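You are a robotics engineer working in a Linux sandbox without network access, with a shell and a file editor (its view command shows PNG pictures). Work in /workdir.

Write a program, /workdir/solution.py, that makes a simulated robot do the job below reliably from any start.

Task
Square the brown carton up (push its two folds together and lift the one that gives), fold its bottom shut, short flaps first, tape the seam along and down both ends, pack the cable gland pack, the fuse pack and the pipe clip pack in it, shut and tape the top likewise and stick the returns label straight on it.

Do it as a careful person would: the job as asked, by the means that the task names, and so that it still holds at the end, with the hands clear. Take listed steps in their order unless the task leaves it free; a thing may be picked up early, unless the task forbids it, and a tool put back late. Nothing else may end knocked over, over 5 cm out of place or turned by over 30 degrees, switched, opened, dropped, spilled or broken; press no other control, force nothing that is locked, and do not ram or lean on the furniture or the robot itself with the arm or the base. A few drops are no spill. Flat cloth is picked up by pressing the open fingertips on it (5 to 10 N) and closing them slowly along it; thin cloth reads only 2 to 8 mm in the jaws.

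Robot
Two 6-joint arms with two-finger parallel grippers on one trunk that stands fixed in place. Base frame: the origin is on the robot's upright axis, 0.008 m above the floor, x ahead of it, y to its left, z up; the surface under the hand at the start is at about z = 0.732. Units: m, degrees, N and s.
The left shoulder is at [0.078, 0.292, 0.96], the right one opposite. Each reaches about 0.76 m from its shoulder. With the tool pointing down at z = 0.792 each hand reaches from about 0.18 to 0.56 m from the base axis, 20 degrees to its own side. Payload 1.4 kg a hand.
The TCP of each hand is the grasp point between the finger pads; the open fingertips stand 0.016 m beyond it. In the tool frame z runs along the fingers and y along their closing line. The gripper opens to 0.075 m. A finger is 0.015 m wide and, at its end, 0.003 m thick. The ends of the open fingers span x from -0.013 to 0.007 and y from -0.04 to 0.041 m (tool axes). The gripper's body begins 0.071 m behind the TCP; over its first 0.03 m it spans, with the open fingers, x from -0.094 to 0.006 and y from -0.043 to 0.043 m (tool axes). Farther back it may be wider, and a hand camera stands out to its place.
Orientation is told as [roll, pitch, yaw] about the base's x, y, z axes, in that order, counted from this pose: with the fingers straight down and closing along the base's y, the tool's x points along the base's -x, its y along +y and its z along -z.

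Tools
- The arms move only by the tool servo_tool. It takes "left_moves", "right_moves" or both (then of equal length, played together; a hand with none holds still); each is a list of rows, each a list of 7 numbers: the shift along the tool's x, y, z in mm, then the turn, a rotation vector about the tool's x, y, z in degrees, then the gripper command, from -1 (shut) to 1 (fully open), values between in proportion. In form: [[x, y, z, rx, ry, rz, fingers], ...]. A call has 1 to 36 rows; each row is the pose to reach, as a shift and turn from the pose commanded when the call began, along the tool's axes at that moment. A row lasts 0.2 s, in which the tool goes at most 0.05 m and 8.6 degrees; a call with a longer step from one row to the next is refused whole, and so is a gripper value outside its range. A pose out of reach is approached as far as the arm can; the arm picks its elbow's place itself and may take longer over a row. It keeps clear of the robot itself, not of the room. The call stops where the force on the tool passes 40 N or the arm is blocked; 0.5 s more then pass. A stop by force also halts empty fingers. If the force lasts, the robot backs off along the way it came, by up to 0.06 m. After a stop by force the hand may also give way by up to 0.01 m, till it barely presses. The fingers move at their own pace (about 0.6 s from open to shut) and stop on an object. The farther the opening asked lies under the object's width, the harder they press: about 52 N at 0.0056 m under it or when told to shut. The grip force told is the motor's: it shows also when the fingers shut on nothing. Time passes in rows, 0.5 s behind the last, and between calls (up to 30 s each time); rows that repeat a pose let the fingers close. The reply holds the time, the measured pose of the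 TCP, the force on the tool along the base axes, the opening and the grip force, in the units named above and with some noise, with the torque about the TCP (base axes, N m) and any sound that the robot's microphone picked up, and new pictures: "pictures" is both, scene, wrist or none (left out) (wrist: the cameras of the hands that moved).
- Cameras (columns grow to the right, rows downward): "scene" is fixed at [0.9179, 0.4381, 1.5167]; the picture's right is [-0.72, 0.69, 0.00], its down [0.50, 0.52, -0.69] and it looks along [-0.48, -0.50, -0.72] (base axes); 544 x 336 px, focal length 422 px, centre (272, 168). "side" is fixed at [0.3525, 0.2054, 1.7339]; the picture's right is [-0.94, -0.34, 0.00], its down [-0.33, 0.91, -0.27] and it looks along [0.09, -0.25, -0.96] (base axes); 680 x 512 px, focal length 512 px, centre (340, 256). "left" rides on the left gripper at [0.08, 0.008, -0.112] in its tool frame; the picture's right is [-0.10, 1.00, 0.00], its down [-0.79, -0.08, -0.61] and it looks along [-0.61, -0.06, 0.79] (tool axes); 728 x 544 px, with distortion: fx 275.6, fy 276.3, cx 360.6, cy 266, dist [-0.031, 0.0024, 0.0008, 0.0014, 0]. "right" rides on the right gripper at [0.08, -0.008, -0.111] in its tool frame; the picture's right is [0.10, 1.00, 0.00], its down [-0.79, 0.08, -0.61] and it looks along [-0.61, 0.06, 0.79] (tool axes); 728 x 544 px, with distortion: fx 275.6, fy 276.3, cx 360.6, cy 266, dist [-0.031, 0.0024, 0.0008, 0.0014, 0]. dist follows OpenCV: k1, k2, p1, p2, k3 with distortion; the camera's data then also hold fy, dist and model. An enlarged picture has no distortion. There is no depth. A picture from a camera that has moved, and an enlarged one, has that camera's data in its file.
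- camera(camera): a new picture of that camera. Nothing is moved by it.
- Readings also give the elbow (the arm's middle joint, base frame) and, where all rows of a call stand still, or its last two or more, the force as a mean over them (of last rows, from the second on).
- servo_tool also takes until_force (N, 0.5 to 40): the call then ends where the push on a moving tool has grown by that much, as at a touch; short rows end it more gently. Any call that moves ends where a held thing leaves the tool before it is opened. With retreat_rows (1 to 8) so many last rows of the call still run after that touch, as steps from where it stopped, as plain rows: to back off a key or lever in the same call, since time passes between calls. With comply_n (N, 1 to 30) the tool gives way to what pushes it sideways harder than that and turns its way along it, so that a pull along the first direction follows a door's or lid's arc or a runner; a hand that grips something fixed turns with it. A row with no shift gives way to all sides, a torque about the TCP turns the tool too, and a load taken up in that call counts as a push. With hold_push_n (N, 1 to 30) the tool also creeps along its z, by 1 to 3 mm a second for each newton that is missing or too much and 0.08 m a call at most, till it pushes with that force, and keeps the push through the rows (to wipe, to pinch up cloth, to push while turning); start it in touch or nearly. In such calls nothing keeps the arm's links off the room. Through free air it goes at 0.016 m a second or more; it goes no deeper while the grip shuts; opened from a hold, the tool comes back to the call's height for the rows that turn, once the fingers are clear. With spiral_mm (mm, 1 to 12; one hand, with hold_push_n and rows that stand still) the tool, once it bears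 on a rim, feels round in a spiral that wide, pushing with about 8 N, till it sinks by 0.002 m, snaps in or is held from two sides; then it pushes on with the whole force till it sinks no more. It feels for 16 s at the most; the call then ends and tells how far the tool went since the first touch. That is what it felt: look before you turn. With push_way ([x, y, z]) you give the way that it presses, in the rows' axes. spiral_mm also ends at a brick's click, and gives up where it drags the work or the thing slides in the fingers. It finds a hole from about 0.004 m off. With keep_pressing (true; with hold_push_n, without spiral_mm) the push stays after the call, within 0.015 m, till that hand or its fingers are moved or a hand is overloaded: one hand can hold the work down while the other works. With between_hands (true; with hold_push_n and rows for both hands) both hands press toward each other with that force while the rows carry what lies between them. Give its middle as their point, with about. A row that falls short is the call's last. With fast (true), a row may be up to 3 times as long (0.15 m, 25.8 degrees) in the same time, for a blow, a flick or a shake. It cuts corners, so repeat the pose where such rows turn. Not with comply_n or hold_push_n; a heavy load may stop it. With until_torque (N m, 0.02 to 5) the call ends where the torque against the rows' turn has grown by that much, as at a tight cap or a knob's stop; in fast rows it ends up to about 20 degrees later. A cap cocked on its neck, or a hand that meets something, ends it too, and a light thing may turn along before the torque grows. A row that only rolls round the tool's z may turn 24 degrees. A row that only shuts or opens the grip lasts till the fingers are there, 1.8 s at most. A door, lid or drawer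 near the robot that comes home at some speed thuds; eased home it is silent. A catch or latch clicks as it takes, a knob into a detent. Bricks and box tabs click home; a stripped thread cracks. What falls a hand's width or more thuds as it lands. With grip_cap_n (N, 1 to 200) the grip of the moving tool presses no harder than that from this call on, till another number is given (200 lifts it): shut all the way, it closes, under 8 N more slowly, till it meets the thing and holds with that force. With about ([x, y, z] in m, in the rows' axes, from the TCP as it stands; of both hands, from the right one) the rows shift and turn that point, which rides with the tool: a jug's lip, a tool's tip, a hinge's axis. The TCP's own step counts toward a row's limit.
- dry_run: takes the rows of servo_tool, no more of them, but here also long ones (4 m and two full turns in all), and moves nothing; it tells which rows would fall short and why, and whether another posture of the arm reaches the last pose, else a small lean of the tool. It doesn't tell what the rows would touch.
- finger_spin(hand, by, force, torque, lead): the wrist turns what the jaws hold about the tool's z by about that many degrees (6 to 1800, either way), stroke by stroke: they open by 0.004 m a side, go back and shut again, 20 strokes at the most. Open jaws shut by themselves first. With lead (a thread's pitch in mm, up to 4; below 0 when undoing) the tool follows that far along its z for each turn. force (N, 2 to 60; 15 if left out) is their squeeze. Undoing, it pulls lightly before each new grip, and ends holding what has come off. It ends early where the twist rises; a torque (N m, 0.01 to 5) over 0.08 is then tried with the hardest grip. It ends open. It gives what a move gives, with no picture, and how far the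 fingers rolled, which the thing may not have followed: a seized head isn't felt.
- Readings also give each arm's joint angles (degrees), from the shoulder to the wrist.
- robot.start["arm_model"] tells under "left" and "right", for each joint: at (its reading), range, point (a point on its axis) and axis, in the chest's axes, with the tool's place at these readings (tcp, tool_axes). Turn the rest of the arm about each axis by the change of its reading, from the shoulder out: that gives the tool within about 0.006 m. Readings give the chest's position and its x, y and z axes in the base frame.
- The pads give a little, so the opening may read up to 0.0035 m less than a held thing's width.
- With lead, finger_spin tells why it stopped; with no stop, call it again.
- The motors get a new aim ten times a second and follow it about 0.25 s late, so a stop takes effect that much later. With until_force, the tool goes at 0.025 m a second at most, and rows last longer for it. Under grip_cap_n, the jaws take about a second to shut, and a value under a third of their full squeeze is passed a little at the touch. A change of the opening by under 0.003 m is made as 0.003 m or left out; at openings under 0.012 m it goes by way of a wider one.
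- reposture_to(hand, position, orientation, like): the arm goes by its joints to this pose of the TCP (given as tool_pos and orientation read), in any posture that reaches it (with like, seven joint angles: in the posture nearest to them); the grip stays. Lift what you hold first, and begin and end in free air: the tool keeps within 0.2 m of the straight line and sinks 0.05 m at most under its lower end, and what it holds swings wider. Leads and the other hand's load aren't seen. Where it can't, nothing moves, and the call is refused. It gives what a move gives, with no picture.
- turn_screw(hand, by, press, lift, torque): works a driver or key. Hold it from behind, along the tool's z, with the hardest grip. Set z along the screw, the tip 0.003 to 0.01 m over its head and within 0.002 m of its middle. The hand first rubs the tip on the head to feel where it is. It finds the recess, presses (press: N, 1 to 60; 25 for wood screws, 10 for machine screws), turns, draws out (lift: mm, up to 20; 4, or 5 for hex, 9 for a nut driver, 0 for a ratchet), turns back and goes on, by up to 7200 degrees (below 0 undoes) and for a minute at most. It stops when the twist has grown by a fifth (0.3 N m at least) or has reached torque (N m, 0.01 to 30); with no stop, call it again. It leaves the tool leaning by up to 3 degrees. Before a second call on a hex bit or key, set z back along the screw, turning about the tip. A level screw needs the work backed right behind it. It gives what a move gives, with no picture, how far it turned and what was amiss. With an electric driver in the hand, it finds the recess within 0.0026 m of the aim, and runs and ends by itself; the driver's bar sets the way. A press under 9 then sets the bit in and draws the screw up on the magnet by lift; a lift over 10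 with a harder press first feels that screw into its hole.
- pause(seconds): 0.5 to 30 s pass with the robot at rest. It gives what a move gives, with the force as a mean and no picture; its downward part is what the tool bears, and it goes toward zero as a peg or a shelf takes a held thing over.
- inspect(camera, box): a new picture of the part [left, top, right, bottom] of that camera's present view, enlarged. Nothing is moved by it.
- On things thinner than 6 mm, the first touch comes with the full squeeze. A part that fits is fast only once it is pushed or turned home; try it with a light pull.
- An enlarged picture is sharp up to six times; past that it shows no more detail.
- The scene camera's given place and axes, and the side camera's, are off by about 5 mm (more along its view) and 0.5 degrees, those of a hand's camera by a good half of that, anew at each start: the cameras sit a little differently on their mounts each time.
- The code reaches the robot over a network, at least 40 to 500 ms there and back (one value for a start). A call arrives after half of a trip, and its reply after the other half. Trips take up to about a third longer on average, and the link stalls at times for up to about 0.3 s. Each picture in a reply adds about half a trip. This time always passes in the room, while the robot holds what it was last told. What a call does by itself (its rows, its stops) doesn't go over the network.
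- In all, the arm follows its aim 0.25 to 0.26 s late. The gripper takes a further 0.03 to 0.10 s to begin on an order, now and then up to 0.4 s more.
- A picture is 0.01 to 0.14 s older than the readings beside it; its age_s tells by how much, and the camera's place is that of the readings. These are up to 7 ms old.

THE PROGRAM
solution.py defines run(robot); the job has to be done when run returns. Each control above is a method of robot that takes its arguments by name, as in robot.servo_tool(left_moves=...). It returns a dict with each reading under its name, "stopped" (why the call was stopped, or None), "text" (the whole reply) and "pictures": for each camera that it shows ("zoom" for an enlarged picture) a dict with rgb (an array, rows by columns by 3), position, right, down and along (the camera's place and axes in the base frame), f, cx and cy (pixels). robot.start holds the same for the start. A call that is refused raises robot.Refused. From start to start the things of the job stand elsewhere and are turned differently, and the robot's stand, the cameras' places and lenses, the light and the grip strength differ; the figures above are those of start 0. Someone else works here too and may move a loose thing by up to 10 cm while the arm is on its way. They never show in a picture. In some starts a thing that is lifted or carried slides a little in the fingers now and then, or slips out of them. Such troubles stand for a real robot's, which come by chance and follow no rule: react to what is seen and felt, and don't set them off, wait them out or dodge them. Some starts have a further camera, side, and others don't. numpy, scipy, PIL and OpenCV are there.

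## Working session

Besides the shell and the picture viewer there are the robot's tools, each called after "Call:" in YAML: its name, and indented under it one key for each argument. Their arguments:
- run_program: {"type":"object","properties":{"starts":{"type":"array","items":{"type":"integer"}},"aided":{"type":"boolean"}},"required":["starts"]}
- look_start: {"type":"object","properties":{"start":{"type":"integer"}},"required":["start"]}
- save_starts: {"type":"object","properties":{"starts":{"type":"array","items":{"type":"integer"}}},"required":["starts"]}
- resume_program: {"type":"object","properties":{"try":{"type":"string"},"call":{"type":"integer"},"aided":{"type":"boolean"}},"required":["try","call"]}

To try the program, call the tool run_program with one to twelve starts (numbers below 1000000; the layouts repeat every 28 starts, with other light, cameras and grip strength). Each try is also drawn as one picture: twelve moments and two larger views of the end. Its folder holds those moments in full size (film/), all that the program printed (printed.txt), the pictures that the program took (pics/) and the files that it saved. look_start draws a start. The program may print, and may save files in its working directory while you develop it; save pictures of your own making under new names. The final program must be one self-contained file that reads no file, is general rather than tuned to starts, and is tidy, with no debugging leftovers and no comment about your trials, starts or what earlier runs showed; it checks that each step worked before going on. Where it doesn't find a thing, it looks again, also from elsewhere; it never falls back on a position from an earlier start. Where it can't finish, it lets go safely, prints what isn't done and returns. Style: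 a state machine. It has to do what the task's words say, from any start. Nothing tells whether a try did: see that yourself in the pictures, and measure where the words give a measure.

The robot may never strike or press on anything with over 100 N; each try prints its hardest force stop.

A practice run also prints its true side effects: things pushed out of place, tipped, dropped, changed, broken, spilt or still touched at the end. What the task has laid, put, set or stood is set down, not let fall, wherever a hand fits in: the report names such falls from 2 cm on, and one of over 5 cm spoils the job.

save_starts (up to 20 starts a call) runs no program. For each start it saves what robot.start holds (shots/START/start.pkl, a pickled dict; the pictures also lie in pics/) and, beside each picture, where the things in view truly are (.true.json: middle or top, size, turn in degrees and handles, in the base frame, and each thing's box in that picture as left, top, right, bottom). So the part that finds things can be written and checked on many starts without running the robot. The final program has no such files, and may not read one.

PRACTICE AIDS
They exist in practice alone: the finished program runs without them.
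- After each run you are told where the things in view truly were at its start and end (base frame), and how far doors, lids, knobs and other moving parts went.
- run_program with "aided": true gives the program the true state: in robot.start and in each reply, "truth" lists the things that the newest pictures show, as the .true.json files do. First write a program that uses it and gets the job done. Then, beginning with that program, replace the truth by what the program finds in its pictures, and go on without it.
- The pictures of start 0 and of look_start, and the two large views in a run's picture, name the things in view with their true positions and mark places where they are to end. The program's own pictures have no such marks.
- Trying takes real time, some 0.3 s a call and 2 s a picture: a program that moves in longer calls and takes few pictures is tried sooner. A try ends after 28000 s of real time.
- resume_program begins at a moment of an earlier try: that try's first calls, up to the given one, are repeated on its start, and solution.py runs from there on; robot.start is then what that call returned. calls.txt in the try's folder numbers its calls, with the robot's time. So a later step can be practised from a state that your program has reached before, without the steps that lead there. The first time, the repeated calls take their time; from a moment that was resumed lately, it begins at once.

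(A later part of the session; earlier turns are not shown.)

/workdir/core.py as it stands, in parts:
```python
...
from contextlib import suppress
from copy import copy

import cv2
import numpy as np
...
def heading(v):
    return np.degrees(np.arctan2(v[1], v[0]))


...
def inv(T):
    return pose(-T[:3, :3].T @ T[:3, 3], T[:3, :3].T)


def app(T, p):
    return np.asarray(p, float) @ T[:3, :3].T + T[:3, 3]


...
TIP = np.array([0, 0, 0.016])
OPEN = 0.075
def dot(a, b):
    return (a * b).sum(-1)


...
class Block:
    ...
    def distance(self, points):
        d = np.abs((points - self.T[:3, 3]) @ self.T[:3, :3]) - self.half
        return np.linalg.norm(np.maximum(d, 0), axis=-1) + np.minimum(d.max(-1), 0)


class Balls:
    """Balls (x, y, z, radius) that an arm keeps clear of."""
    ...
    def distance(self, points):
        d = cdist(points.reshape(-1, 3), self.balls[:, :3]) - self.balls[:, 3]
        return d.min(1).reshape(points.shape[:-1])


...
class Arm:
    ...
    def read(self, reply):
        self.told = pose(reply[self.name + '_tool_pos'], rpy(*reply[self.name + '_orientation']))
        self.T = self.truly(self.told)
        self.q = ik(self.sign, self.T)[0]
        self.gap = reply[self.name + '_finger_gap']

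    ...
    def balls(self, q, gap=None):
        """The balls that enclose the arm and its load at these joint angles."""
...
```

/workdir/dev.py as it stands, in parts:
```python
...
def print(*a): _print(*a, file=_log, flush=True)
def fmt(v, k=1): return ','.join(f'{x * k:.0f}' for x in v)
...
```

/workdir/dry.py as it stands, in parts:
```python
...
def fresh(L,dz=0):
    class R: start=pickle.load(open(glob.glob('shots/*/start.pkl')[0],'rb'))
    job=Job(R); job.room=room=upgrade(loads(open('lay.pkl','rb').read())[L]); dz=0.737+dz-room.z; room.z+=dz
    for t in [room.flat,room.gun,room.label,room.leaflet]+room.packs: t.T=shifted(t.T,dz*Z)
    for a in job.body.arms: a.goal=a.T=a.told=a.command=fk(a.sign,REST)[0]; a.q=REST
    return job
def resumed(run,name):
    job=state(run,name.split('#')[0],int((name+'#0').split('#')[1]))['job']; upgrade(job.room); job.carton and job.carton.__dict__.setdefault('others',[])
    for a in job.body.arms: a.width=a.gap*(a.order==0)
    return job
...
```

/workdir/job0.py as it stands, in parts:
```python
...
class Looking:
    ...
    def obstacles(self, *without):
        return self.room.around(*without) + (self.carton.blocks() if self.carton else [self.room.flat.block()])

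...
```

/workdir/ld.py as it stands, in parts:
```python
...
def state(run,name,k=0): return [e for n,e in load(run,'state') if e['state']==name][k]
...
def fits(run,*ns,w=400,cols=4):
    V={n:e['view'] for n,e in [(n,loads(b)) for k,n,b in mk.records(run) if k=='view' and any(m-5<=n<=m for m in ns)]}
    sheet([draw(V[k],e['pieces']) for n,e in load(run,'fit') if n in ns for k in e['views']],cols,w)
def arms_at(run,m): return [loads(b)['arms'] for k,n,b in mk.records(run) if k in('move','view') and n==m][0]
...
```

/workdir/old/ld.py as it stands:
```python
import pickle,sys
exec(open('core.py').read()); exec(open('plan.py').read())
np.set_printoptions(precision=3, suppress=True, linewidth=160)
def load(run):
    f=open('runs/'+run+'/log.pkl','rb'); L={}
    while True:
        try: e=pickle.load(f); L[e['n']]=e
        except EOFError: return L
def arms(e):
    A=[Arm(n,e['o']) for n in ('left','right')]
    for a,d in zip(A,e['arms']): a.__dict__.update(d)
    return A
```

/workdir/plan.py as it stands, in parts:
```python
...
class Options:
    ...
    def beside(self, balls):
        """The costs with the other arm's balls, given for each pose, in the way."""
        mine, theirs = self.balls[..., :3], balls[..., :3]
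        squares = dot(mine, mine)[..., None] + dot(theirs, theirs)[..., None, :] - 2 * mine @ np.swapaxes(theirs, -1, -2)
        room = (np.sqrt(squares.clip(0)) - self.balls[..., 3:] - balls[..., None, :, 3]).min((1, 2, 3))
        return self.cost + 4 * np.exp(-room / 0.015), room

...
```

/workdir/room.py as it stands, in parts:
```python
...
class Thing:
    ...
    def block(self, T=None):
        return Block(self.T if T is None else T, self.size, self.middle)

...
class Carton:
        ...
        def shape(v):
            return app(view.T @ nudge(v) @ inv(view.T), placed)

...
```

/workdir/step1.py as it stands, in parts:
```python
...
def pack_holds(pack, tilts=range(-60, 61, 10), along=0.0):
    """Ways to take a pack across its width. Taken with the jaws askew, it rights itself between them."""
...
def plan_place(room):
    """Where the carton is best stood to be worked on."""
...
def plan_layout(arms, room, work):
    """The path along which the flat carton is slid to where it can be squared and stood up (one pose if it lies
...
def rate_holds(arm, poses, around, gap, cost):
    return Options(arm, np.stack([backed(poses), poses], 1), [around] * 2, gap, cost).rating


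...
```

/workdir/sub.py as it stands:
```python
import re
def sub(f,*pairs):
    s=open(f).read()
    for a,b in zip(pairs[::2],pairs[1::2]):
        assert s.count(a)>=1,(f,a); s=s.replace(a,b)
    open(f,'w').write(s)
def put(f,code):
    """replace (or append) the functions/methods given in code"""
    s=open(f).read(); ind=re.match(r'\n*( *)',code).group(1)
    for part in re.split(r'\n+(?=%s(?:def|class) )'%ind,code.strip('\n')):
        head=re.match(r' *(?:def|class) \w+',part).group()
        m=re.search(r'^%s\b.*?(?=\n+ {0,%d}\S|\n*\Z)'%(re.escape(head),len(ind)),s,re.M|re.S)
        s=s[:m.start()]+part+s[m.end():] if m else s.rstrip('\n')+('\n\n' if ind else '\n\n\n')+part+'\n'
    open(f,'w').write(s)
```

```bash
cd /workdir && grep -n -A32 "def turn_over" old/v93/job4.py | sed -n 1,45p; cat > t1.py <<'E'
exec(open('ld.py').read())
import re
for run in ['093_start34','093_start47','094_start58','094_start64']:
    L=open('runs/%s/log.txt'%run).read().split('\n'); ns=[int(l.split()[0]) for l in L if l[:2]=='  ' and l.split()[1]=='lead']
    n=ns[2]; A=arms_at(run,n); B=state(run,'turn_over')['job'].carton.B
    print(run,n,[(fmt(B[:3,:3].T@a.T[:3,2],100),fmt(B[:3,:3].T@a.T[:3,0],100),fmt(app(inv(B)@a.T,TIP),1000),fmt(a.q)) for a in A])
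E
python3 t1.py; ./lg 093_47 turn_over stand e | cut -c1-1200
```

```text
6:    def turn_over(self):
7-        """From here on the carton's frame points to its top."""
8-        self.carton = Carton(self.carton.B @ pose(R=rot(X, 180)), 180 - self.carton.corner, OPENED, SHUT)
9-        return self.turn
10-
11-    def turn(self):
12-        """Lifted between two fingertips, off its middle, the carton swings round by a quarter turn."""
13-        body, B = self.body, self.carton.B
14-        if B[2, 2] > 0.5:
15-            return self.take_pack
16-        pivot, there = QUARTERS[int(B[2, 2] > -0.5)]
17-        path, plans = plan_turn(body.arms, B, self.work @ there, pivot, self.room.z, self.room.around())
18-
19-        def lead(k, squeeze, lift=0.0, speed=0.06):
20-            body.move(*(Way(plan.poses[k], arm.sign * squeeze * path[k][:3, 0] + lift * Z) for arm, plan in zip(body.arms, plans)), speed=speed)
21-
22-        self.bring({arm: Way(plan.poses[0], gap=0) for arm, plan in zip(body.arms, plans)})
23-        if self.moved():
24-            return self.turn
25-        body.settle(*body.arms)
26-        for squeeze in (0, 3, 7):
27-            lead(1, squeeze)
28-        for k in (2, 3, 4):
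29-            lead(k, 7, 0.5, 0.04)
30-        for k, squeeze in ((4, 3), (4, 0), (5, 0)):
31-            lead(k, squeeze)
32-        self.carton.B = self.work @ there
33-        for arm in body.arms:
34-            self.rest(arm, self.obstacles())
35-        self.locate(others=[pose((*self.carton.B[:2, 3], B[2, 3]), B[:3, :3])])
36-        return self.turn
37-
38-    def take_pack(self):
093_start34 301 [('93,-13,-35', '-10,82,-57', '-114,-56,-17', '57,30,142,-61,93,-51'), ('-52,69,-50', '-42,31,85', '114,-55,-17', '-15,59,76,55,31,70')]
093_start47 306 [('93,-13,-34', '-19,64,-75', '-114,-55,-13', '66,25,141,-56,102,-33'), ('-52,70,-50', '-40,31,86', '113,-56,-17', '-20,53,87,60,32,60')]
094_start58 399 [('92,-20,-35', '-23,44,-87', '-114,-52,-16', '60,16,152,-58,97,-20'), ('-54,77,-34', '-63,-10,77', '117,-58,-17', '-12,59,79,60,21,36')]
094_start64 234 [('94,1,-35', '-24,74,-62', '-90,-110,18', '75,22,134,-42,120,-36'), ('-49,71,-51', '-59,15,79', '139,-87,18', '-18,50,82,64,32,48')]
= 295 turn_over 512s wall 87 fbf=90 ftf=2 lbf=90 rbf=90 @374,-200,866 y-45 t90 | = 295 turn 512s wall 87 fbf=90 ftf=2 lbf=90 rbf=90 @374,-200,866 y-45 t90 | ~ 301 carton 0.8705882352941177 4 share 0.87 425,-146,865 y-44.7 c93 0,0,0,0 w87 bb90 fb90 ft2 lb90 rb90 @430,-148,866 y-45 t90 | 302 settle l-1,-1,-2 | 303 l0,-1,0 | 304 lead l-1,-1,1 r0,-1,-4 @430,-147,866 | 305 l0,-1,1 r-1,0,-3 @428,-147,866 y-44 | 306 l1,-1,1 r-2,1,-3 @422,-149,866 y-42 | 307 l0,-3,3 r-2,1,-1 @399,-172,883 t172 | 308 l-3,-6,4 r0,0,-1 @449,-130,882 y-46 t176 | 309 l-3,-5,1 r-1,1,-1 @454,-130,822 y-48 t177 | 310 l-3,-2,-4 r-2,0,-6 @454,-128,820 t179 | 311 l-3,0,-5 r-1,0,-7 @453,-126,818 t180 | 312 l-2,0,-2 r-2,3,-0 | ~ 318 carton 0.8774647887323944 4 share 0.88 447,-125,818 y-47.6 c92 0,0,0,0 @451,-123,895 | = 318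 turn 541s wall 87 fbf=90 lbf=90 rbf=90 @451,-123,895 y-48 t180 | ~ 324 carton 0.8674242424242424 4 share 0.87 447,-125,818 y-48.0 c92 0,0,0,0 @453,-126,818 | 325 settle l-1,0,-2 | 326 l-1,0,-2 | 327 lead l-2,-1,-1 r-1,0,-3 @452,-124,818 | 328 l-2,-1,-1 r-2,1,-3 | 329 l-1,-2,-1 r-2,2,-4 @451,-124,818 | 330 l-2,-2,0 r-3,2,-2 bb90 @408,-165,832 y-47 t58 | 331 l-4,-6,1 r-1,2,3 @426,-152,832 y-49 t72 | 3
```

```bash
cd /workdir && for s in 56 58 59 60 62 64; do echo -n "$s: "; grep "hold" runs/094_start$s/log.txt | awk '{printf "%s%s%s ", $2,$4,$5}' | tr -d "'" ; echo; done; grep -n "^ *\(387\|388\|389\)\b" runs/094_start64/calls.txt | cut -c1-300; grep -n "^ *\(306\|307\|308\)\b" runs/093_start47/calls.txt | cut -c1-300; grep -n -A14 "def plan_turn" old/v93/step4.py; grep -n QUARTERS old/v93/step4.py; grep -n -A8 "def pads_first" *.py | head -12
```

```text
56: 65(1,0,0,0,0,0, 67(-1,0,0,0,0,0, 146(0,0,0,0,0,0, 148(0,0,0,0,0,0, 255(-0,0,-0,0,0,0, 274(1,0,3,0,0,0, 336(-6,0,7,0,13,0, 
58: 67(-1,0,-5,0,0,0, 69(-1,0,3,0,0,0, 90(3,0,-2,0,0,0, 92(-1,0,-1,0,0,0, 172(0,0,0,0,0,0, 174(0,0,0,0,0,0, 281(0,0,5,0,0,0, 301(1,0,4,0,2,0, 379(-2,0,-3,0,0,0, 
59: 88(-2,0,-6,0,0,0, 90(-3,0,-0,0,0,0, 136(-4,0,-6,0,0,0, 138(0,0,-0,0,0,0, 
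60: 70(2,0,-4,0,0,0, 72(-0,0,-0,0,0,0, 153(0,0,0,0,0,0, 155(0,0,0,0,0,0, 
62: 66(1,0,-2,0,0,0, 68(0,0,-0,0,0,0, 85(0,0,-6,0,0,0, 87(-1,0,1,0,0,0, 
64: 126(0,0,0,0,0,0, 128(0,0,0,0,0,0, 301(-1,0,1,0,0,0, 321(0,0,4,0,0,0, 367(-1,0,-4,0,0,0, 
387:387 666.9 s servo_tool
388:388 669.8 s servo_tool
389:389 671.1 s servo_tool
306:306 514.7 s servo_tool
307:307 517.5 s servo_tool
308:308 520.5 s servo_tool
10:def plan_turn(arms, B, there, pivot, table, around):
11-    """Two fingertips on the end walls are an axle by which the carton is lifted. Returns the axle's path and their plans."""
12-    ends = [pose(app(T, pivot), rot(Z, heading(T[:, 0]))) for T in (B, there)]
13-    high = table + 0.01 + np.linalg.norm(cuboid((0, 0.158, 0.179), 0.037 * Z) - pivot, axis=1).max()
14-    path = [ends[0]] * 2 + [shifted(T, (high - T[2, 3]) * Z) for T in ends] + [ends[1]] * 2
15-    options = []
16-    for arm in arms:
17-        R, off = leaning(arm.sign * (ends[0] + ends[1])[:3, 0], 68)
18-        points = [app(T, -arm.sign * (0.115 + gap) * X) for T, gap in zip(path, (0.025, 0, 0, 0, 0, 0.025))]
19-        options.append(Options(arm, at(points, R), [around + [Block(T, (0.228, 0.32, 0.3))] for T in path], 0, 2 * off))
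20-    return path, together(*options)
21-
22-
23-Berth = namedtuple('Berth', 'across lean height')
24-BERTHS = {'cable gland pack': Berth(0.039, 20, 0), 'pipe clip pack': Berth(-0.032, -10, 0), 'fuse pack': Berth(0.004, 0, 0.039)}
6:QUARTERS = [((0, 0.055, 0.014), pose((0, 0.03, 0.079), rot(X, 90))), ((0, 0, 0.036), pose(0.0525 * Z))]
plan.py:144:def pads_first(toward, within):
plan.py-145-    """Those of them in which the pads' ends, which grip better than the fingers' backs, meet a face in that direction."""
plan.py-146-    R, off = leaning(toward, within)
plan.py-147-    level = np.abs(R[:, :, 1] @ unit(toward)) < 0.12
plan.py-148-    return R[level], off[level]
--
solution.py:609:def pads_first(toward, within):
solution.py-610-    """Those of them in which the pads' ends, which grip better than the fingers' backs, meet a face in that direction."""
solution.py-611-    R, off = leaning(toward, within)
solution.py-612-    level = np.abs(R[:, :, 1] @ unit(toward)) < 0.12
solution.py-613-    return R[level], off[level]
solution.py-614-
```

View /workdir/runs/094_start64/film.png

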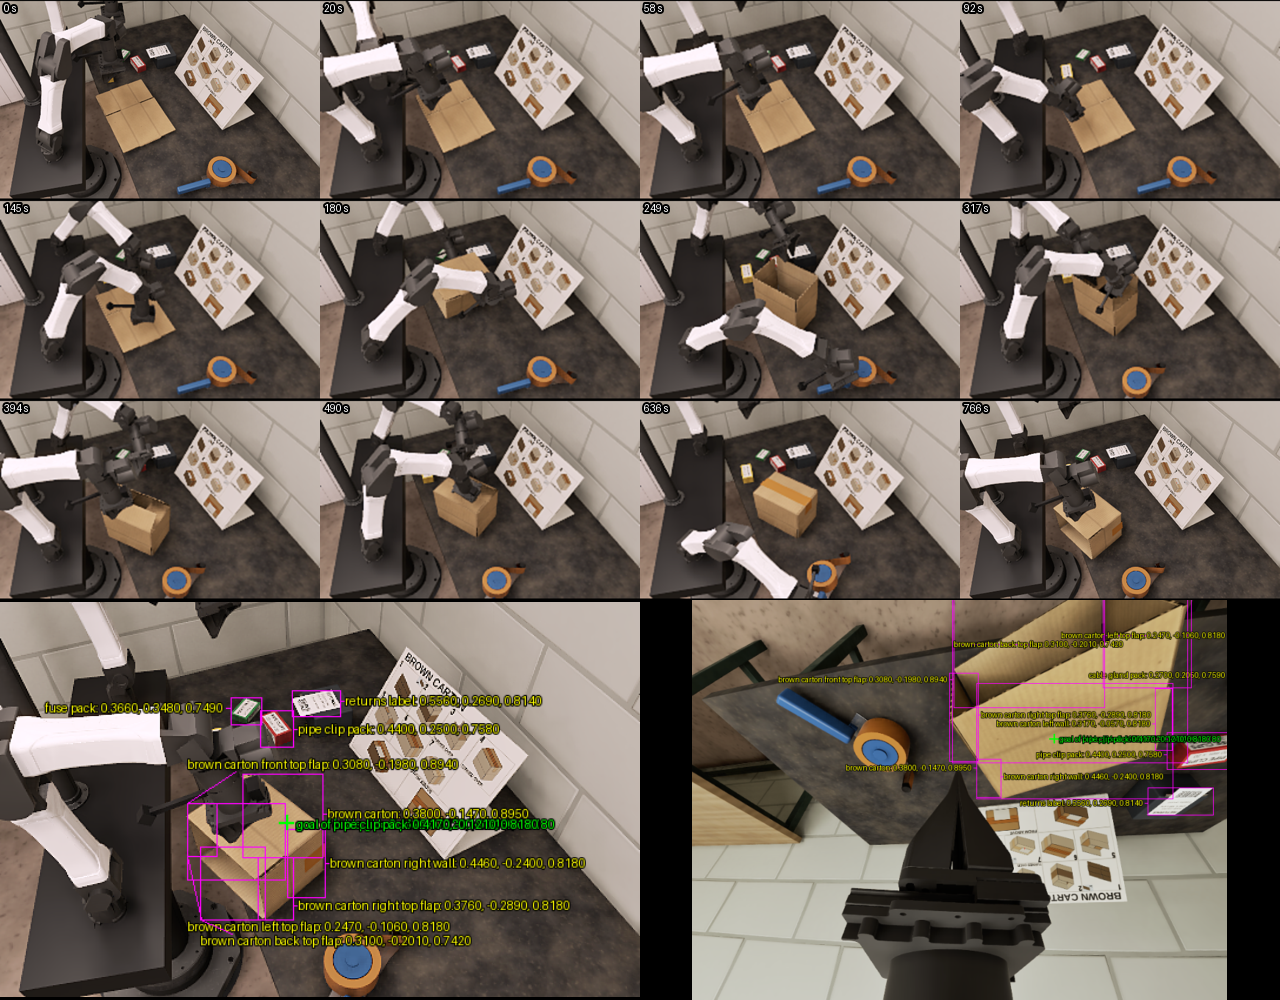

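```bash
cd /workdir && ./lg 094_56 312 340 e | cut -c1-1800; echo; ./lg 094_60 193 226 e | cut -c1-2200; echo; ./lg 094_62 125 146 - | cut -c1-900; echo; ./lg 094_59 186 202 pe | cut -c1-900
```

```text
312 roll l0,7,-3 r6,-5,-2 w88 bb90 fb90 lb90 rb90 @438,-96,871 y-42 t90 | 313 l2,6,-2 r2,2,-3 | 314 l2,6,-2 r1,-2,2 | 315 l0,7,-3 r4,-7,3 | 316 l2,6,-2 r1,3,-5 | 317 l2,6,-2 r0,2,-0 | 318 l0,7,-3 r3,-8,3 | 319 l2,6,-2 r1,4,-2 | 320 l2,6,-2 r1,-3,-1 | 321 l0,7,-2 r6,-9,6 y-41 | 322 l2,6,-2 r3,5,-4 | 323 l2,6,-2 r0,0,-1 | 324 l1,7,-3 r3,-10,4 | 325 l2,6,-3 r3,4,0 | 326 l2,6,-2 r0,-3,-2 | 327 l1,6,-3 r5,-13,4 bt-2 @441,-97,871 y-40 | 328 l1,6,-3 r7,-8,2 rip | 329 l2,6,-3 r0,8,-1 | 330 l2,6,-3 r-1,3,-2 | !SOUND 331 ['snap'] | 331 finish_tape r-3,4,0 | !reach 332 left [22. 57. 31. 89. 51. 85.] | 332 withdraw l-2,-1,3 @440,-98,871 | = 333 park_gun 630s wall 88 bbf=90 fbf=90 lbf=90 rbf=90 @440,-98,871 y-40 t90 | ~ 336 hold ('-6,0,7', '0,13,0', '361,-464,795') ('369,-462,795', 2) | 337 put r0,1,4 | 338 settle r1,-1,3 | 339 r1,-1,3 | 340 r1,-1,3

193 fold_short_flaps l-3,0,-2 r0,-2,-1 w88 lb70 rb70 @420,-78,865 y-44 t90 | = 193 fold_long_flaps 411s wall 88 lbf=70 rbf=70 @420,-78,865 y-44 t90 | ~ 197 carton 0.7813688212927756 4 share 0.78 422,-80,863 y-44.1 c89 68,-1,68,1 | ~ 203 carton 0.7828655834564254 4 share 0.78 421,-78,863 y-44.7 c88 68,-1,68,1 | 204 fold_long_flaps l0,0,-2 r0,-1,-2 | 205 l-2,0,-5 r-4,-2,-2 lb100 rb91 | 206 l3,5,-0 r-4,-2,-2 w87 bb8 lb95 @420,-79,865 | 207 l0,5,3 r-5,-3,-0 bb42 ft2 lb90 rb92 @419,-84,867 y-42 | 208 grip l-2,4,-1 bb54 lb91 @418,-82,868 | 209 fold_long_flaps l-1,1,0 r-2,-2,-0 w88 ft2 lb90 rb89 @417,-84,869 | ~ 213 carton 0.7367424242424242 3 share 0.74 419,-86,863 y-43.0 c86 90,57,90,0 | 214 shut_flap r-1,0,-1 | 215 l-3,-2,0 r3,0,-0 fb6 @418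,-84,869 | 216 l-3,-2,0 r4,0,1 w87 fb9 @418,-83,869 | 217 l-3,-2,0 r1,-1,-1 fb13 | 218 l-2,0,-0 r-2,-3,-7 bt2 fb16 @422,-80,869 y-41 | 219 l-2,0,-3 r-7,-10,-21 bb51 fb17 @428,-76,865 y-37 | !SETBACK 219 a long flap is caught ['fold_long_flaps:1952', 'shut_flap:1990'] | fold_long_flaps: a long flap is caught | 220 recover l5,7,6 r-7,-6,-9 w88 bb49 fb6 lb89 @429,-73,867 t89 | 221 withdraw r-2,1,-1 bb48 fb5 lb88 @428,-74,868 y-38 t88 | 223 grip l3,3,9 w87 bb30 rb88 @426,-80,865 y-37 t90 | 224 withdraw l2,2,2 w88 bb29 lb87 @384,-48,865 y-32 | = 225 fold_long_flaps 483s wall 90 bbf=20 fbf=5 lbf=82 rbf=82 @334,210,940 y1 t104 | ~ 229 carton 0.0 4 share 0.06 419,-86,863 y-43.0 c86 90,57,90,0 w90 bb20 lb82 @334,210,940 y1 t104

~ 136 carton 0.0 4 share 0.24 435,-121,828 y-104.4 c90 0,0,0,0 w74 @423,-170,852 | ~ 141 carton 0.0 4 share 0.23 435,-121,828 y-104.4 c90 0,0,0,0 | ~ 146 carton 0.0 4 share 0.34 435,-121,828 y-104.4 c90 0,0,0,0 | !SETBACK 146 the carton is not as it should be ['square:1828', 'locate:1670'] | square: the carton is not as it should be

~ 192 carton 0.8633193863319386 4 share 0.86 493,-263,813 y-87.0 c89 0,0,0,0 w89 @498,-262,811 y-87 t0 | 193 lift_by_flap lp394,-281,892 -2,0,-1 | 194 grip lp396,-283,901 -1,-2,7 w88 bb-9 @498,-262,812 t1 | !SHORT 195 left  row 4 (row 4: the arm would meet the other arm; short by 0.025 m and 4.0 degrees) | !SETBACK 196 an arm has met something ['stand:1835', 'lift_by_flap:1852', 'go:428', 'move:382', 'play:2331', 'play:425'] | stand: an arm has met something | 197 recover lp410,-257,950 1,1,3 rp306,-256,1025 1,1,2 bb-3 @483,-228,842 y-79 t16 | 198 withdraw rp288,-260,1079 -2,0,-1 | 200 grip lp413,-257,959 4,2,12 @480,-230,843 t18 | 201 withdraw lp371,-215,976 5,5,15 @437,-209,852 y-97 t23 | = 202 stand 370s wall 78  @324,222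,915 y3 t92
```

```bash
cd /workdir && cat step2.py step3.py | grep -v '^$'
```

```text
# ---------------------------------------------------------------- folding the flaps
def short_gap(angle):
    return np.interp(angle, [60, 100], [0.05, 0])
def short_poses(B, side, R, angles):
    """A tool pushes a short flap in with the pad of its outer finger."""
    poses = at([app(flap_frame(B, side, a), [0.003, 0, 0.057]) + 0.008 * B[:3, 1] for a in angles], R)
    outer = np.sign(R[..., 1] @ flap_frame(B, side)[:3, 0])[..., None] * R[..., 1]
    poses[..., :3, 3] -= outer[..., None, :] * short_gap(angles)[:, None] / 2
    return poses
def plan_shorts(arms, B, around):
    options, angles = [], (0, 60, 90, 115)
    obstacles = [around + carton_blocks(B, (None, 0, None, 0))] * (len(angles) + 1)
    for arm, side in zip(arms, (2, 0)):
        out = flap_frame(B, side)[:3, 0]
        R, off = leaning(-Z - 0.5 * out, 55)
        keep = (np.abs(R[:, :, 1] @ out) > 0.65) & (R[:, :, 2] @ out < 0.2)
        poses = short_poses(B, side, R[keep], angles)
        options.append(Options(arm, np.concatenate([backed(poses[:, :1], 0.04), poses], 1), obstacles, short_gap((0, *angles)),
                               (2 * off + 3 * (R[:, :, 0] @ out) ** 2)[keep]))
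    return together(*options)
Stride = namedtuple('Stride', 'angle gap inward up')
STRIDES = [Stride(15, 0.065, 0.022, 0.10), Stride(15, 0.065, 0.022, 0.03), Stride(15, 0.065, 0.02, 0),
           Stride(35, 0.035, 0.011, 0), Stride(60, 0.01, 0.007, 0.002)]
def astride(carton, pitch, stride):
    """The jaws lie on both sides of the far long flap's end, the inner fingertip on the short flap."""
    B, lean = carton.B, max(0, carton.upper[1] - 5)
    H = flap_frame(B, 1, max(stride.angle, lean))
    R = aim(cos(pitch) * B[:3, 0] - sin(pitch) * H[:3, 2], x=-H[:3, 2] - B[:3, 0])
    inner = app(B, [-0.078, 0.075 - stride.inward - stride.up * sin(lean), 0.048 + stride.up * cos(lean)])
    return at(inner + stride.gap / 2 * H[:3, 0], R, TIP + 0.007 * X)[0]
def plan_far_flap(arms, carton, around):
    """The left hand folds the far long flap, and both hands keep a short flap down under it."""
    def scene(short, far=0):
        return around + carton_blocks(B, (short, max(far, carton.upper[1]), short, carton.upper[3]))
    B, (R, off) = carton.B, leaning(-Z, 65)
    poses = [[astride(carton, pitch, stride) for stride in STRIDES] for pitch in (14, 18, 22, 26)]
    return together(Options(arms[0], poses, [around] * 5, [stride.gap for stride in STRIDES], 0.3 * np.arange(4)),
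                    Options(arms[1], at([app(B, [0.065, -0.02, 0.049 + up]) for up in (0.1, 0.04, 0, 0, 0)], R),
                            [scene(70), scene(70), scene(92), scene(92, 30), scene(92, 55)], 0, 2 * off))
def on_long_flap(B, side, angle, off=0.002):
    return app(flap_frame(B, side, angle), [off, 0.045 if side == 1 else -0.005, 0.06])
def plan_push(arm, carton, side, around, other):
    """A fingertip shuts a long flap."""
    B, angles = carton.B, np.linspace(carton.upper[side], 90, 3)[[0, 0, 1, 2]]
    R, off = leaning(-flap_frame(B, side, angles[2] - 10)[:3, 0], 55)
    points = [on_long_flap(B, side, *place) for place in zip(angles, (0.03, 0.002, 0.002, 0.002))]
    scenes = [around + carton_blocks(B, np.where(np.arange(4) == side, angle, carton.upper)) for angle in angles]
    return Options(arm, at(points, R), scenes, 0, 2 * off).best(other.balls(other.q)[None])
def plan_cover(arm, B, around, other):
    ways = [(pitch, yaw) for pitch in range(50, 63, 2) for yaw in (-10, 0, 10)]
    poses = []
    for pitch, yaw in ways:
        R = rot(Z, yaw) @ aim(cos(pitch) * B[:3, 0] - sin(pitch) * Z, x=-B[:3, 0] - Z)
        poses.append([shifted(covering(B, R, 45).T, 0.05 * Z), covering(B, R, 90).T])
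    return Options(arm, poses, [around + carton_blocks(B, SHUT)] * 2, 0.044,
                   np.array([(yaw / 30) ** 2 + ((pitch - 62) / 10) ** 2 for pitch, yaw in ways])).best(other)
def covering(B, R, angle, force=0.0):
    """Two fingertips, one on each long flap."""
    _, y, z = app(flap_frame(pose(), 1, angle), [0.002, 0, 0.055])
    return Way(at(app(B, [-0.085, 0, z]), R, TIP + 0.007 * X)[0], -force * Z, min(OPEN, 2 * y / abs(R[:, 1] @ B[:3, 1])))
def plan_free(arm, B, around, other):
    """A fingertip presses the left short flap down, since its edge has caught the far flap."""
    R, off = leaning(-Z, 50)
    return Options(arm, at([app(B, [-0.048, -0.025, z]) for z in (0.15, 0.047)], R),
                   [around + carton_blocks(B, (88, 30, None, 0))] * 2, 0, off).best(other.balls(other.q)[None])
# ---------------------------------------------------------------- the tape gun
ON_WALL, ON_TOP = 0.1255, 0.064                             # the roller's axis in the carton's frame
LEG, SEAM = (0, 0.02, 0.038), np.linspace(0.1, -0.1, 11)     # where it presses the tape on
RUBS = ((0, 0.002, 4.5), (0, 0.003, 5.5), (3, 0.002, 5.5), (-6, 0.002, 5.5), (9, 0, 7), (-12, 0, 7), (6, 0.005, 8))
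def gun_hold(tilt, facing):
    return pose([-0.085, -0.02, 0.02], aim(sin(tilt) * X - cos(tilt) * Z, y=-facing * Y))
WORKING_HOLD = gun_hold(20, 1)
def moving_holds():
    ways = [(tilt, roll) for tilt in range(-20, 51, 10) for roll in (-16, -8, 0, 8, 16)]
    held = np.array([gun_hold(tilt, -1) for tilt, _ in ways])
    return Holds(np.array([turned(T, T[:3, 3], X, roll) for T, (_, roll) in zip(held, ways)]), held,
                 np.array([((tilt - 15) / 40) ** 2 + (roll / 10) ** 2 for tilt, roll in ways]))
def gun_at(B, x, z, pitch):
    """The gun with its roller at a place in the plane of the seam and its handle leading to the left."""
    return B @ at(x * X + z * Z, aim(-Y, x=cos(45 - pitch) * X - sin(45 - pitch) * Z), ROLLER)[0]
def plan_park(arm, room, work):
    """A plan to lay the gun beside the carton, turned so that the arm can take it in the working hold."""
    spots = places(np.arange(0.26, 0.62, 0.02), np.arange(-0.68, -0.3, 0.02), range(10, 91, 10), room.z)
    around = room.around(room.gun) + [Block(work, (0.3, 0.2, 0.5))]
    outline = np.vstack([disc(0.055, (0, 0.009, 0.02)), ROLLER, HANDLE])
    inset = np.array([room.inset(app(T, [(0, 0, 0), ROLLER, (-0.1, -0.02, 0)])).min() for T in spots])
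    cost = (np.exp((0.03 - spacing(spots, outline, around[1:])) / 0.02) + np.exp((0.03 - inset) / 0.015)
            + np.exp((-0.55 - app(inv(room.edge), spots[:, :3, 3])[:, 1]) / 0.02))
    cost = rate_holds(arm, spots @ WORKING_HOLD, around, GUN.gap, cost + np.exp((20 - leeway(arm.sign, spots @ WORKING_HOLD)) / 8))
    best = np.argsort(cost)[:150]
    return plan_carry(arm, room.gun, moving_holds(), spots[best], around, cost[best])
def gun_balls(arm, gun, B, stations):
    """The balls of the arm with the gun at some stations of its run, and those of the arm alone."""
    poses = np.array([gun_at(B, *station) @ WORKING_HOLD for station in stations])
    balls = gun.burden(copy(arm), WORKING_HOLD).balls(ik(arm.sign, poses)[0], GUN.width)
    first, bare = 2 * len(FINGER_BALLS) + len(HAND_BALLS), balls.copy()
    bare[:, first:first + len(GUN.balls)] = bare[:, :1]
    return np.reshape([balls, bare], (2, -1, 4))
def plan_steady(arms, gun, B, around):
    """A left fingertip holds the carton down while the roller presses on its left end. The nearer to the middle, the
    less the carton turns, but the robot also keeps the arms apart as they are commanded. Returns the pose and the force."""
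    R, off = pads_first(-Z, 51)
    spots = np.array([(x, y, 0.0525) for x in (-0.09, -0.07, -0.05, -0.03) for y in (0.03, 0.045, 0.06)])
    poses, cost = at(app(B, spots), R).reshape(-1, 4, 4), np.add.outer(2 * off, 25 * spots[:, 1] - 15 * spots[:, 0]).ravel()
    other = gun_balls(arms[1], gun, B, [(-0.133, 0.042, 5), (-ON_WALL, 0, 5)])
    for force, margin in ((17, 0.018), (13, 0.014), (11, 0.004)):
        with suppress(Setback):
            options = Options(arms[0], np.stack([poses, arms[0].pressing(poses, -force * Z)], 1),
                              [around + carton_blocks(B, SHUT), []], 0, cost, 1000)
            return options.best(other + [[[0, 0, 0, 0.004]], [[0, 0, 0, margin]]]).poses[0], force
    raise Setback('there is no room to hold the carton')
def plan_cut(arm, gun, B, around, other):
    """The gun is drawn on from the end of its run, to wherever there is room."""
    ways = [(y, z, pitch) for y in (-1, -0.5, 0) for z in (0, 0.5) for pitch in (5, -10, -25)]
    poses = [[shifted(gun_at(B, -ON_WALL, 0, pitch), 0.135 * B[:3, :3] @ unit([-1, y, z])) @ gun.held] for y, z, pitch in ways]
    return Options(arm, poses, [around], arm.gap, np.array([z - y / 2 for y, z, _ in ways])).best(other.balls(other.q)[None])
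def plan_return(arm, gun, home, around):
    steps = places((-0.015, 0, 0.015), (-0.015, 0, 0.015), (-10, 0, 10), 0)
    spots = home @ pose(gun.middle) @ steps @ pose(-gun.middle)
    cost = [np.dot(apart(T, pose()), [60, 0.08]) for T in steps] + np.exp((0.04 - spacing(spots, GUN.balls[:, :3], around[1:])) / 0.01)
    return plan_carry(arm, gun, moving_holds(), spots, around, cost)
```

```bash
cd /workdir && awk '$1>=341 && $1<=352 || ($1=="~"||$1=="=") && $2>=341 && $2<=352' runs/094_start56/log.txt | cut -c1-150 | sed 's/[a-z]*f=[-0-9]* //g'; ./lg 094_62 108 133 e | cut -c1-1500; python3 - <<'E'
exec(open('ld.py').read())
fits('094_start62',136,w=400,cols=4)
E
```

```text
  341 put r 492,-398,788 e 2,-2,17 F 0,0,-1 g 22 # wall 88 @440,-98,871 y-40 t90 
  342 release r 346,-515,750 e 1,-2,12 F 1,-1,-2 g 22 # wall 88 @440,-98,871 y-40 t90 
  343 grip r 349,-519,747 e 4,-6,10 F 2,1,-5 g 50 # wall 88 @440,-98,871 y-40 t90 
  344 release r 324,-538,783 e -0,0,-5 F -1,-0,1 g 50 # wall 88 @440,-98,871 y-40 t90 
~ 347 tape gun True 3 share 0.82 ('395,-422', 52) ('378,-456,773', 53.0)
= 347 turn_over 653s wall 88 @440,-98,871 y-40 t90
= 347 turn 653s wall 88 @440,-98,871 y-40 t90
  348 travel l 290,-35,854 e -1,1,-2 F 1,-3,-1 g 0 # wall 88 @440,-98,871 y-40 t90 
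  349 travel r 522,-236,867 e 24,-11,12 F -6,3,-4 g 22 # wall 88 @389,32,877 y5 t90 
~ 352 carton 0.648989898989899 3 share 0.65 384,32,870 y6.5 c91 0,0,0,0 # wall 88 @389,32,877 y5 t90
= 352 turn 662s wall 88 @389,32,877 y5 t90
111 squeeze l1,0,-0 r0,0,-2 w2 @434,-138,754 y-104 t0 | 112 l-5,4,-9 r0,-1,-4 | 113 l-10,-7,-7 r-1,6,-1 @433,-139,754 | 114 l-11,-8,-7 r-1,7,-1 @433,-138,754 | 115 l-11,-9,-7 r2,10,7 w9 @435,-138,767 t1 | 116 l-12,-12,-7 r5,19,20 w22 @436,-134,778 t0 | 117 l-12,-11,-7 r3,15,17 w25 @436,-132,783 | 118 l-11,-10,-6 r2,11,9 w30 @437,-130,788 | 119 l-11,-8,-7 r3,14,12 w42 @439,-121,802 | 120 l-11,-6,-6 r3,14,7 w56 @442,-108,812 | 121 l-10,-5,-6 r2,5,-0 w64 @444,-100,820 y-103 | 122 l-10,-4,-6 r0,3,-4 w76 @446,-84,826 y-104 | 123 l-7,-8,1 r1,5,1 w97 @448,-84,858 t11 | 124 l-10,-11,2 r0,5,1 w118 @444,-90,881 t22 | 125 l-8,-12,3 r1,7,2 w135 @441,-94,897 t30 | 126 l2,13,-15 r1,-2,3 @444,-94,902 t33 | 128 l-5,-8,-0 r0,4,2 w125 @440,-108,869 t24 | 129 l-4,-5,2 r-1,4,1 w118 fb2 @434,-110,865 y-105 t19 | 130 l-4,0,-2 r-2,2,2 w108 @430,-123,866 | 131 l-3,-2,1 r-2,1,-1 w92 @424,-140,864 t18 | 132 let_go l-4,0,-3 r-1,1,-0 w75 @424,-172,852 t22 | ~ 136 carton 0.0 4 share 0.24 435,-121,828 y-104.4 c90 0,0,0,0 w74 @423,-170,852
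```

View /workdir/v/m.png

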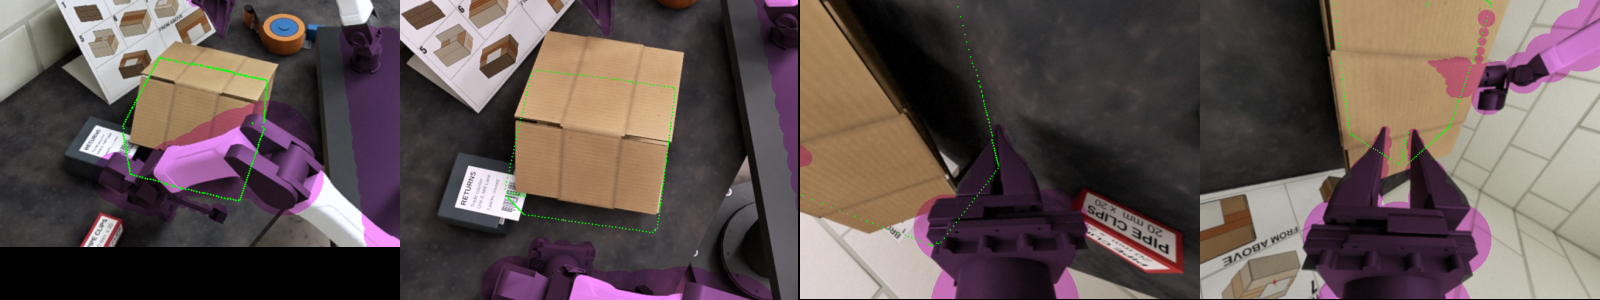

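```bash
cd /workdir && sed -n 100,142p plan.py | grep -v '^$'; cat > t1.py <<'E'
import sys,resource; sys.argv=sys.argv[:1]
exec(open('dry.py').read())
import tracemalloc; tracemalloc.start()
print(resource.getrusage(0).ru_maxrss//1000)
job=fresh(5); st=job.arrange
while st:
    tracemalloc.reset_peak(); n=st.__name__; st=st(); print(n,tracemalloc.get_traced_memory()[1]//10**6,end='; ')
E
python3 t1.py; sed -n 1,75p see.py | grep -v '^$'
```

```text
    else:
        hinge = pose((0.11, 0, 0.047), rot(Z, corner - 90))
    return B @ np.diag([-1, -1, 1, 1] if side > 1 else [1] * 4) @ hinge @ pose((BOARD / 2, 0, 0), rot(Y, -angle))
def carton_pieces(B, upper=OPENED, lower=OPENED, corner=90.0):
    """The corners of the walls and flaps."""
    pieces = []
    for side in range(4):
        span, height = (LENGTH, 0.101) if side % 2 else (WIDTH, 0.094)
        pieces.append(app(flap_frame(B, side, 0, corner), cuboid((BOARD, span, height), (0, 0, -height / 2))))
        flap = cuboid((BOARD, span - SLOT, FLAP), (0, 0, FLAP / 2))
        pieces.append(app(flap_frame(B, side, upper[side], corner), flap))
        pieces.append(app(flap_frame(B @ np.diag([1, 1, -1, 1]), side, lower[side], corner), flap))
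    return pieces
def carton_blocks(B, angles=OPENED):
    """Walls and upper flaps of the standing carton. A flap whose angle is None is left out."""
    blocks = []
    for side, angle in enumerate(angles):
        span = LENGTH if side % 2 else WIDTH
        blocks.append(Block(flap_frame(B, side), (BOARD, span, 0.175), (0, 0, -0.0875)))
        if angle is not None:
            blocks.append(Block(flap_frame(B, side, angle), (BOARD, span, FLAP), (0, 0, FLAP / 2)))
    return blocks
def rim(length, width, z=0.0):
    """Points all round a rectangle."""
    t = np.linspace(-0.5, 0.5, 9)
    return np.array([p for a in t for b in (-0.5, 0.5) for p in ((a * length, b * width, z), (b * length, a * width, z))])
def spacing(poses, points, obstacles):
    """How far the points of a thing keep from the obstacles at each of its poses."""
    placed = np.swapaxes(poses[..., :3, :3] @ points.T, -1, -2) + poses[..., None, :3, 3]
    return np.min([o.distance(placed).min(-1) for o in obstacles], 0)
def places(xs, ys, yaws, z):
    return np.array([pose((x, y, z), R) for R in [rot(Z, yaw) for yaw in yaws] for x in xs for y in ys])
94
arrange 1479; square 5; stand 7; stand 4; turn_gun 15; fold_short_flaps 31; fold_long_flaps 74; take_gun 6; cover 7; start_tape 7; finish_tape 273; park_gun 7; turn_over 4; turn 62; turn 4; stand 7; stand 4; take_pack 6; stow_pack 6; take_pack 6; stow_pack 6; take_pack 6; stow_pack 6; take_pack 4; fold_short_flaps 37; fold_long_flaps 81; take_gun 6; cover 7; start_tape 7; finish_tape 279; park_gun 7; return_gun 12; take_label 13; press_label 97; # ---------------------------------------------------------------- pictures
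SHELF = np.array([(x, y, 0.87, 0.03) for x in (0.0, 0.04, 0.08) for y in np.linspace(-0.38, 0.38, 22)])
TABLE_COLOUR, CARD_COLOUR = np.array([63.0, 60, 55]), np.array([185.0, 150, 108])
def grid(low, high, step, z):
    x, y = np.meshgrid(*(np.arange(a, b + step / 2, step) for a, b in zip(low[:2], high[:2])))
    return np.stack([x, y, np.full(x.shape, z)], -1)
def ramp(value, low, high):
    return np.clip((value - low) / (high - low), 0, 1)
def sample(image, px, outside=0):
    px = np.asarray(px, np.float32)
    return cv2.remap(image, px[..., 0], px[..., 1], cv2.INTER_LINEAR, borderValue=outside)
class View:
    """A picture without distortion and colour cast, the pose of its camera, and which parts are hidden."""
    def __init__(self, picture, gains=(1, 1, 1), tint=0):
        self.f = np.array([picture['f'], picture.get('fy', picture['f'])])
        self.centre = np.array([picture['cx'], picture['cy']]) - 0.5
        self.T = pose(picture['position'], aim(picture['along'], x=picture['right']))
        rgb = np.asarray(picture['rgb'], np.float32)
        if picture.get('dist') is not None:
            K = np.eye(3)
            K[:2] = np.column_stack([np.diag(self.f), self.centre])
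            rgb = cv2.undistort(rgb + 1, K, np.array(picture['dist'], float)) - 1
        self.hidden = cv2.dilate(np.uint8(rgb.max(-1) < 0), np.ones((5, 5)))
        self.gains, self.tint = np.float32(gains), tint
        self.rgb = cv2.GaussianBlur(rgb.clip(0), (0, 0), 0.7) * self.gains
        self.colours = {}
    def balance(self, card=None):
        """Evens out brightness and colour cast, by the table or better by a patch of the carton. Returns
        the gains that do it and how brown the table looks then."""
        table = self.rgb[self.mask([cuboid((0.5, 1.0, 0), (0.55, 0, 0.74))]) > self.hidden]
        patch = self.rgb[self.mask([] if card is None else [card]) > self.hidden]
        if len(table) > 500:
            table = table[table.sum(1).argsort()[len(table) // 6:len(table) // 2]].mean(0)
            gains = CARD_COLOUR / np.median(patch, 0) if len(patch) > 100 else np.sqrt(TABLE_COLOUR / table)
            gains = np.float32(gains * TABLE_COLOUR.sum() / (gains @ table))
            self.gains, self.tint = self.gains * gains, max(0, (gains * table) @ [1, 0, -1])
            self.rgb, self.colours = self.rgb * gains, {}
        return self.gains, self.tint
    def hide(self, balls):
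        p = app(inv(self.T), balls[:, :3])
        sizes = self.f[0] * balls[:, 3] * np.linalg.norm(p, axis=1) ** 0.5 / p[:, 2].clip(0.01) ** 1.5
        for px, size, depth, radius in zip(self.project(balls[:, :3]), sizes, p[:, 2], balls[:, 3]):
            if depth > 1.5 * radius:
                cv2.circle(self.hidden, (int(px[0]), int(px[1])), int(size) + 1, 1, -1)
    def colour(self, name):
        """How much each pixel is of a colour, from 0 to 1. The white label of a pack counts with its colour."""
        if name not in self.colours:
            r, g, b = np.moveaxis(np.log(self.rgb + 6), -1, 0)
            warm, dull = r - g, g - b
            strong = ramp(np.ptp(self.rgb, axis=-1), 12, 24)
            red = ramp(warm, 0.35, 0.6) * ramp(warm - dull, 0.1, 0.3)
            yellow = ramp(dull - 2 * warm.clip(0), 0.12, 0.3) * ramp(dull, 0.25, 0.4) * ramp(warm, -0.2, -0.1)
            like = {'red': lambda: strong * red,
                    'yellow': lambda: strong * yellow,
                    'green': lambda: strong * ramp(-warm, 0.15, 0.35) * ramp(dull, 0, 0.12),
                    'blue': lambda: strong * ramp(b - r, 0.3, 0.55) * ramp(-dull, 0.05, 0.15),
                    'brown': lambda: (ramp(self.rgb[..., 0] - self.rgb[..., 2] - self.tint, 6, 20) * (1 - red) * (1 - yellow)
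                                      * ramp(r - b, 0.26, 0.4) * ramp(warm, 0.02, 0.1)),
                    'orange': lambda: strong * ramp(r - b, 0.2, 1.4),
                    'white': lambda: ramp(self.rgb.min(-1), 120, 180) * (1 - ramp(np.abs(r - b), 0.15, 0.3)),
```

```bash
cd /workdir && python3 - <<'E'
from sub import *
sub('core.py', """        d = cdist(points.reshape(-1, 3), self.balls[:, :3]) - self.balls[:, 3]
        return d.min(1).reshape(points.shape[:-1])""", """        parts = np.array_split(points.reshape(-1, 3), 1 + points.size // 15000)
        return np.concatenate([(cdist(part, self.balls[:, :3]) - self.balls[:, 3]).min(1) for part in parts]).reshape(points.shape[:-1])""")
sub('plan.py', """        mine, theirs = self.balls[..., :3], balls[..., :3]
        squares = dot(mine, mine)[..., None] + dot(theirs, theirs)[..., None, :] - 2 * mine @ np.swapaxes(theirs, -1, -2)
        room = (np.sqrt(squares.clip(0)) - self.balls[..., 3:] - balls[..., None, :, 3]).min((1, 2, 3))
""", """        room = np.min([(Balls(theirs).distance(mine[..., :3]) - mine[..., 3]).min(1)
                       for mine, theirs in zip(np.swapaxes(self.balls, 0, 1), cycle(balls))], 0)
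""")
sub('core.py', "from copy import copy\n", "from copy import copy\nfrom itertools import cycle\n")
E
sed -n 1,20p core.py; grep -n "\.best(" step5.py; python3 t1.py; cat > t2.py <<'E'
import sys; sys.argv=sys.argv[:1]
exec(open('dry.py').read())
for job in (resumed('094_start57','arrange'),fresh(27)):
    room=job.room; W=plan_place(room); path,claimed=plan_layout(job.body.arms,room,W)
    print('W',fmt(W[:3,3],1000),'flat',[(fmt(T[:2,3],1000),round(heading(T[:,0]))) for T in path[[0,-1]]],'edge',fmt(room.edge[:2,3],1000),heading(room.edge[:,0]))
    for p in room.packs:
        h=pack_holds(p); r=[]
        for arm in job.body.arms:
            try: c=rate_holds(arm,p.T@h.taken,job.obstacles(p),OPEN,h.cost); r.append('%.1f n%d'%(c.min(),(c<c.min()+2.5).sum()))
            except Setback as e: r.append(str(e))
        print(p.name,fmt(p.T[:2,3],1000),round(heading(p.T[:,0])),'claimed %.3f'%p.block().distance(claimed).min(),r)
E
python3 t2.py
```

```text
import re
from collections import Counter, namedtuple
from contextlib import suppress
from copy import copy
from itertools import cycle

import cv2
import numpy as np
from scipy.optimize import least_squares
from scipy.spatial.distance import cdist
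from scipy.spatial.transform import Rotation

X, Y, Z = np.eye(3)
DOWN = np.diag([-1.0, 1.0, -1.0])


class Setback(Exception):
    """A step did not come out as it should."""


14:                   np.array([((tilt - 30) / 15) ** 2 + (slant / 40) ** 2 for tilt, _, slant in ways])).best()
23:    best = Options(arm, poses[:, :4], [around] * 4, 0, off).best(other.balls(other.q)[None])
94
arrange 50; square 5; stand 7; stand 4; turn_gun 15; fold_short_flaps 31; fold_long_flaps 41; take_gun 6; cover 6; start_tape 7; finish_tape 28; park_gun 7; turn_over 4; turn 35; turn 4; stand 7; stand 4; take_pack 6; stow_pack 6; take_pack 6; stow_pack 6; take_pack 6; stow_pack 6; take_pack 4; fold_short_flaps 37; fold_long_flaps 41; take_gun 6; cover 6; start_tape 7; finish_tape 28; park_gun 7; return_gun 12; take_label 13; press_label 24; W 455,-130,751 flat [('391,-288', -111), ('391,-288', -111)] edge 263,-177 -41.0
cable gland pack 507,-13 166 claimed -0.010 ['0.2 n18', '0.2 n18']
pipe clip pack 603,131 54 claimed 0.118 ['0.8 n17', 'the right arm has no room']
fuse pack 661,-187 135 claimed -0.010 ['the left arm cannot reach', '2.6 n4']
W 505,-120,737 flat [('535,-312', -96), ('505,-200', -100)] edge 364,-273 -13.0
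cable gland pack 532,-8 -179 claimed -0.010 ['0.4 n16', '0.4 n16']
pipe clip pack 721,153 104 claimed 0.135 ['the left arm cannot reach', 'the right arm cannot reach']
fuse pack 696,16 58 claimed 0.025 ['the left arm cannot reach', '9.6 n1']
```

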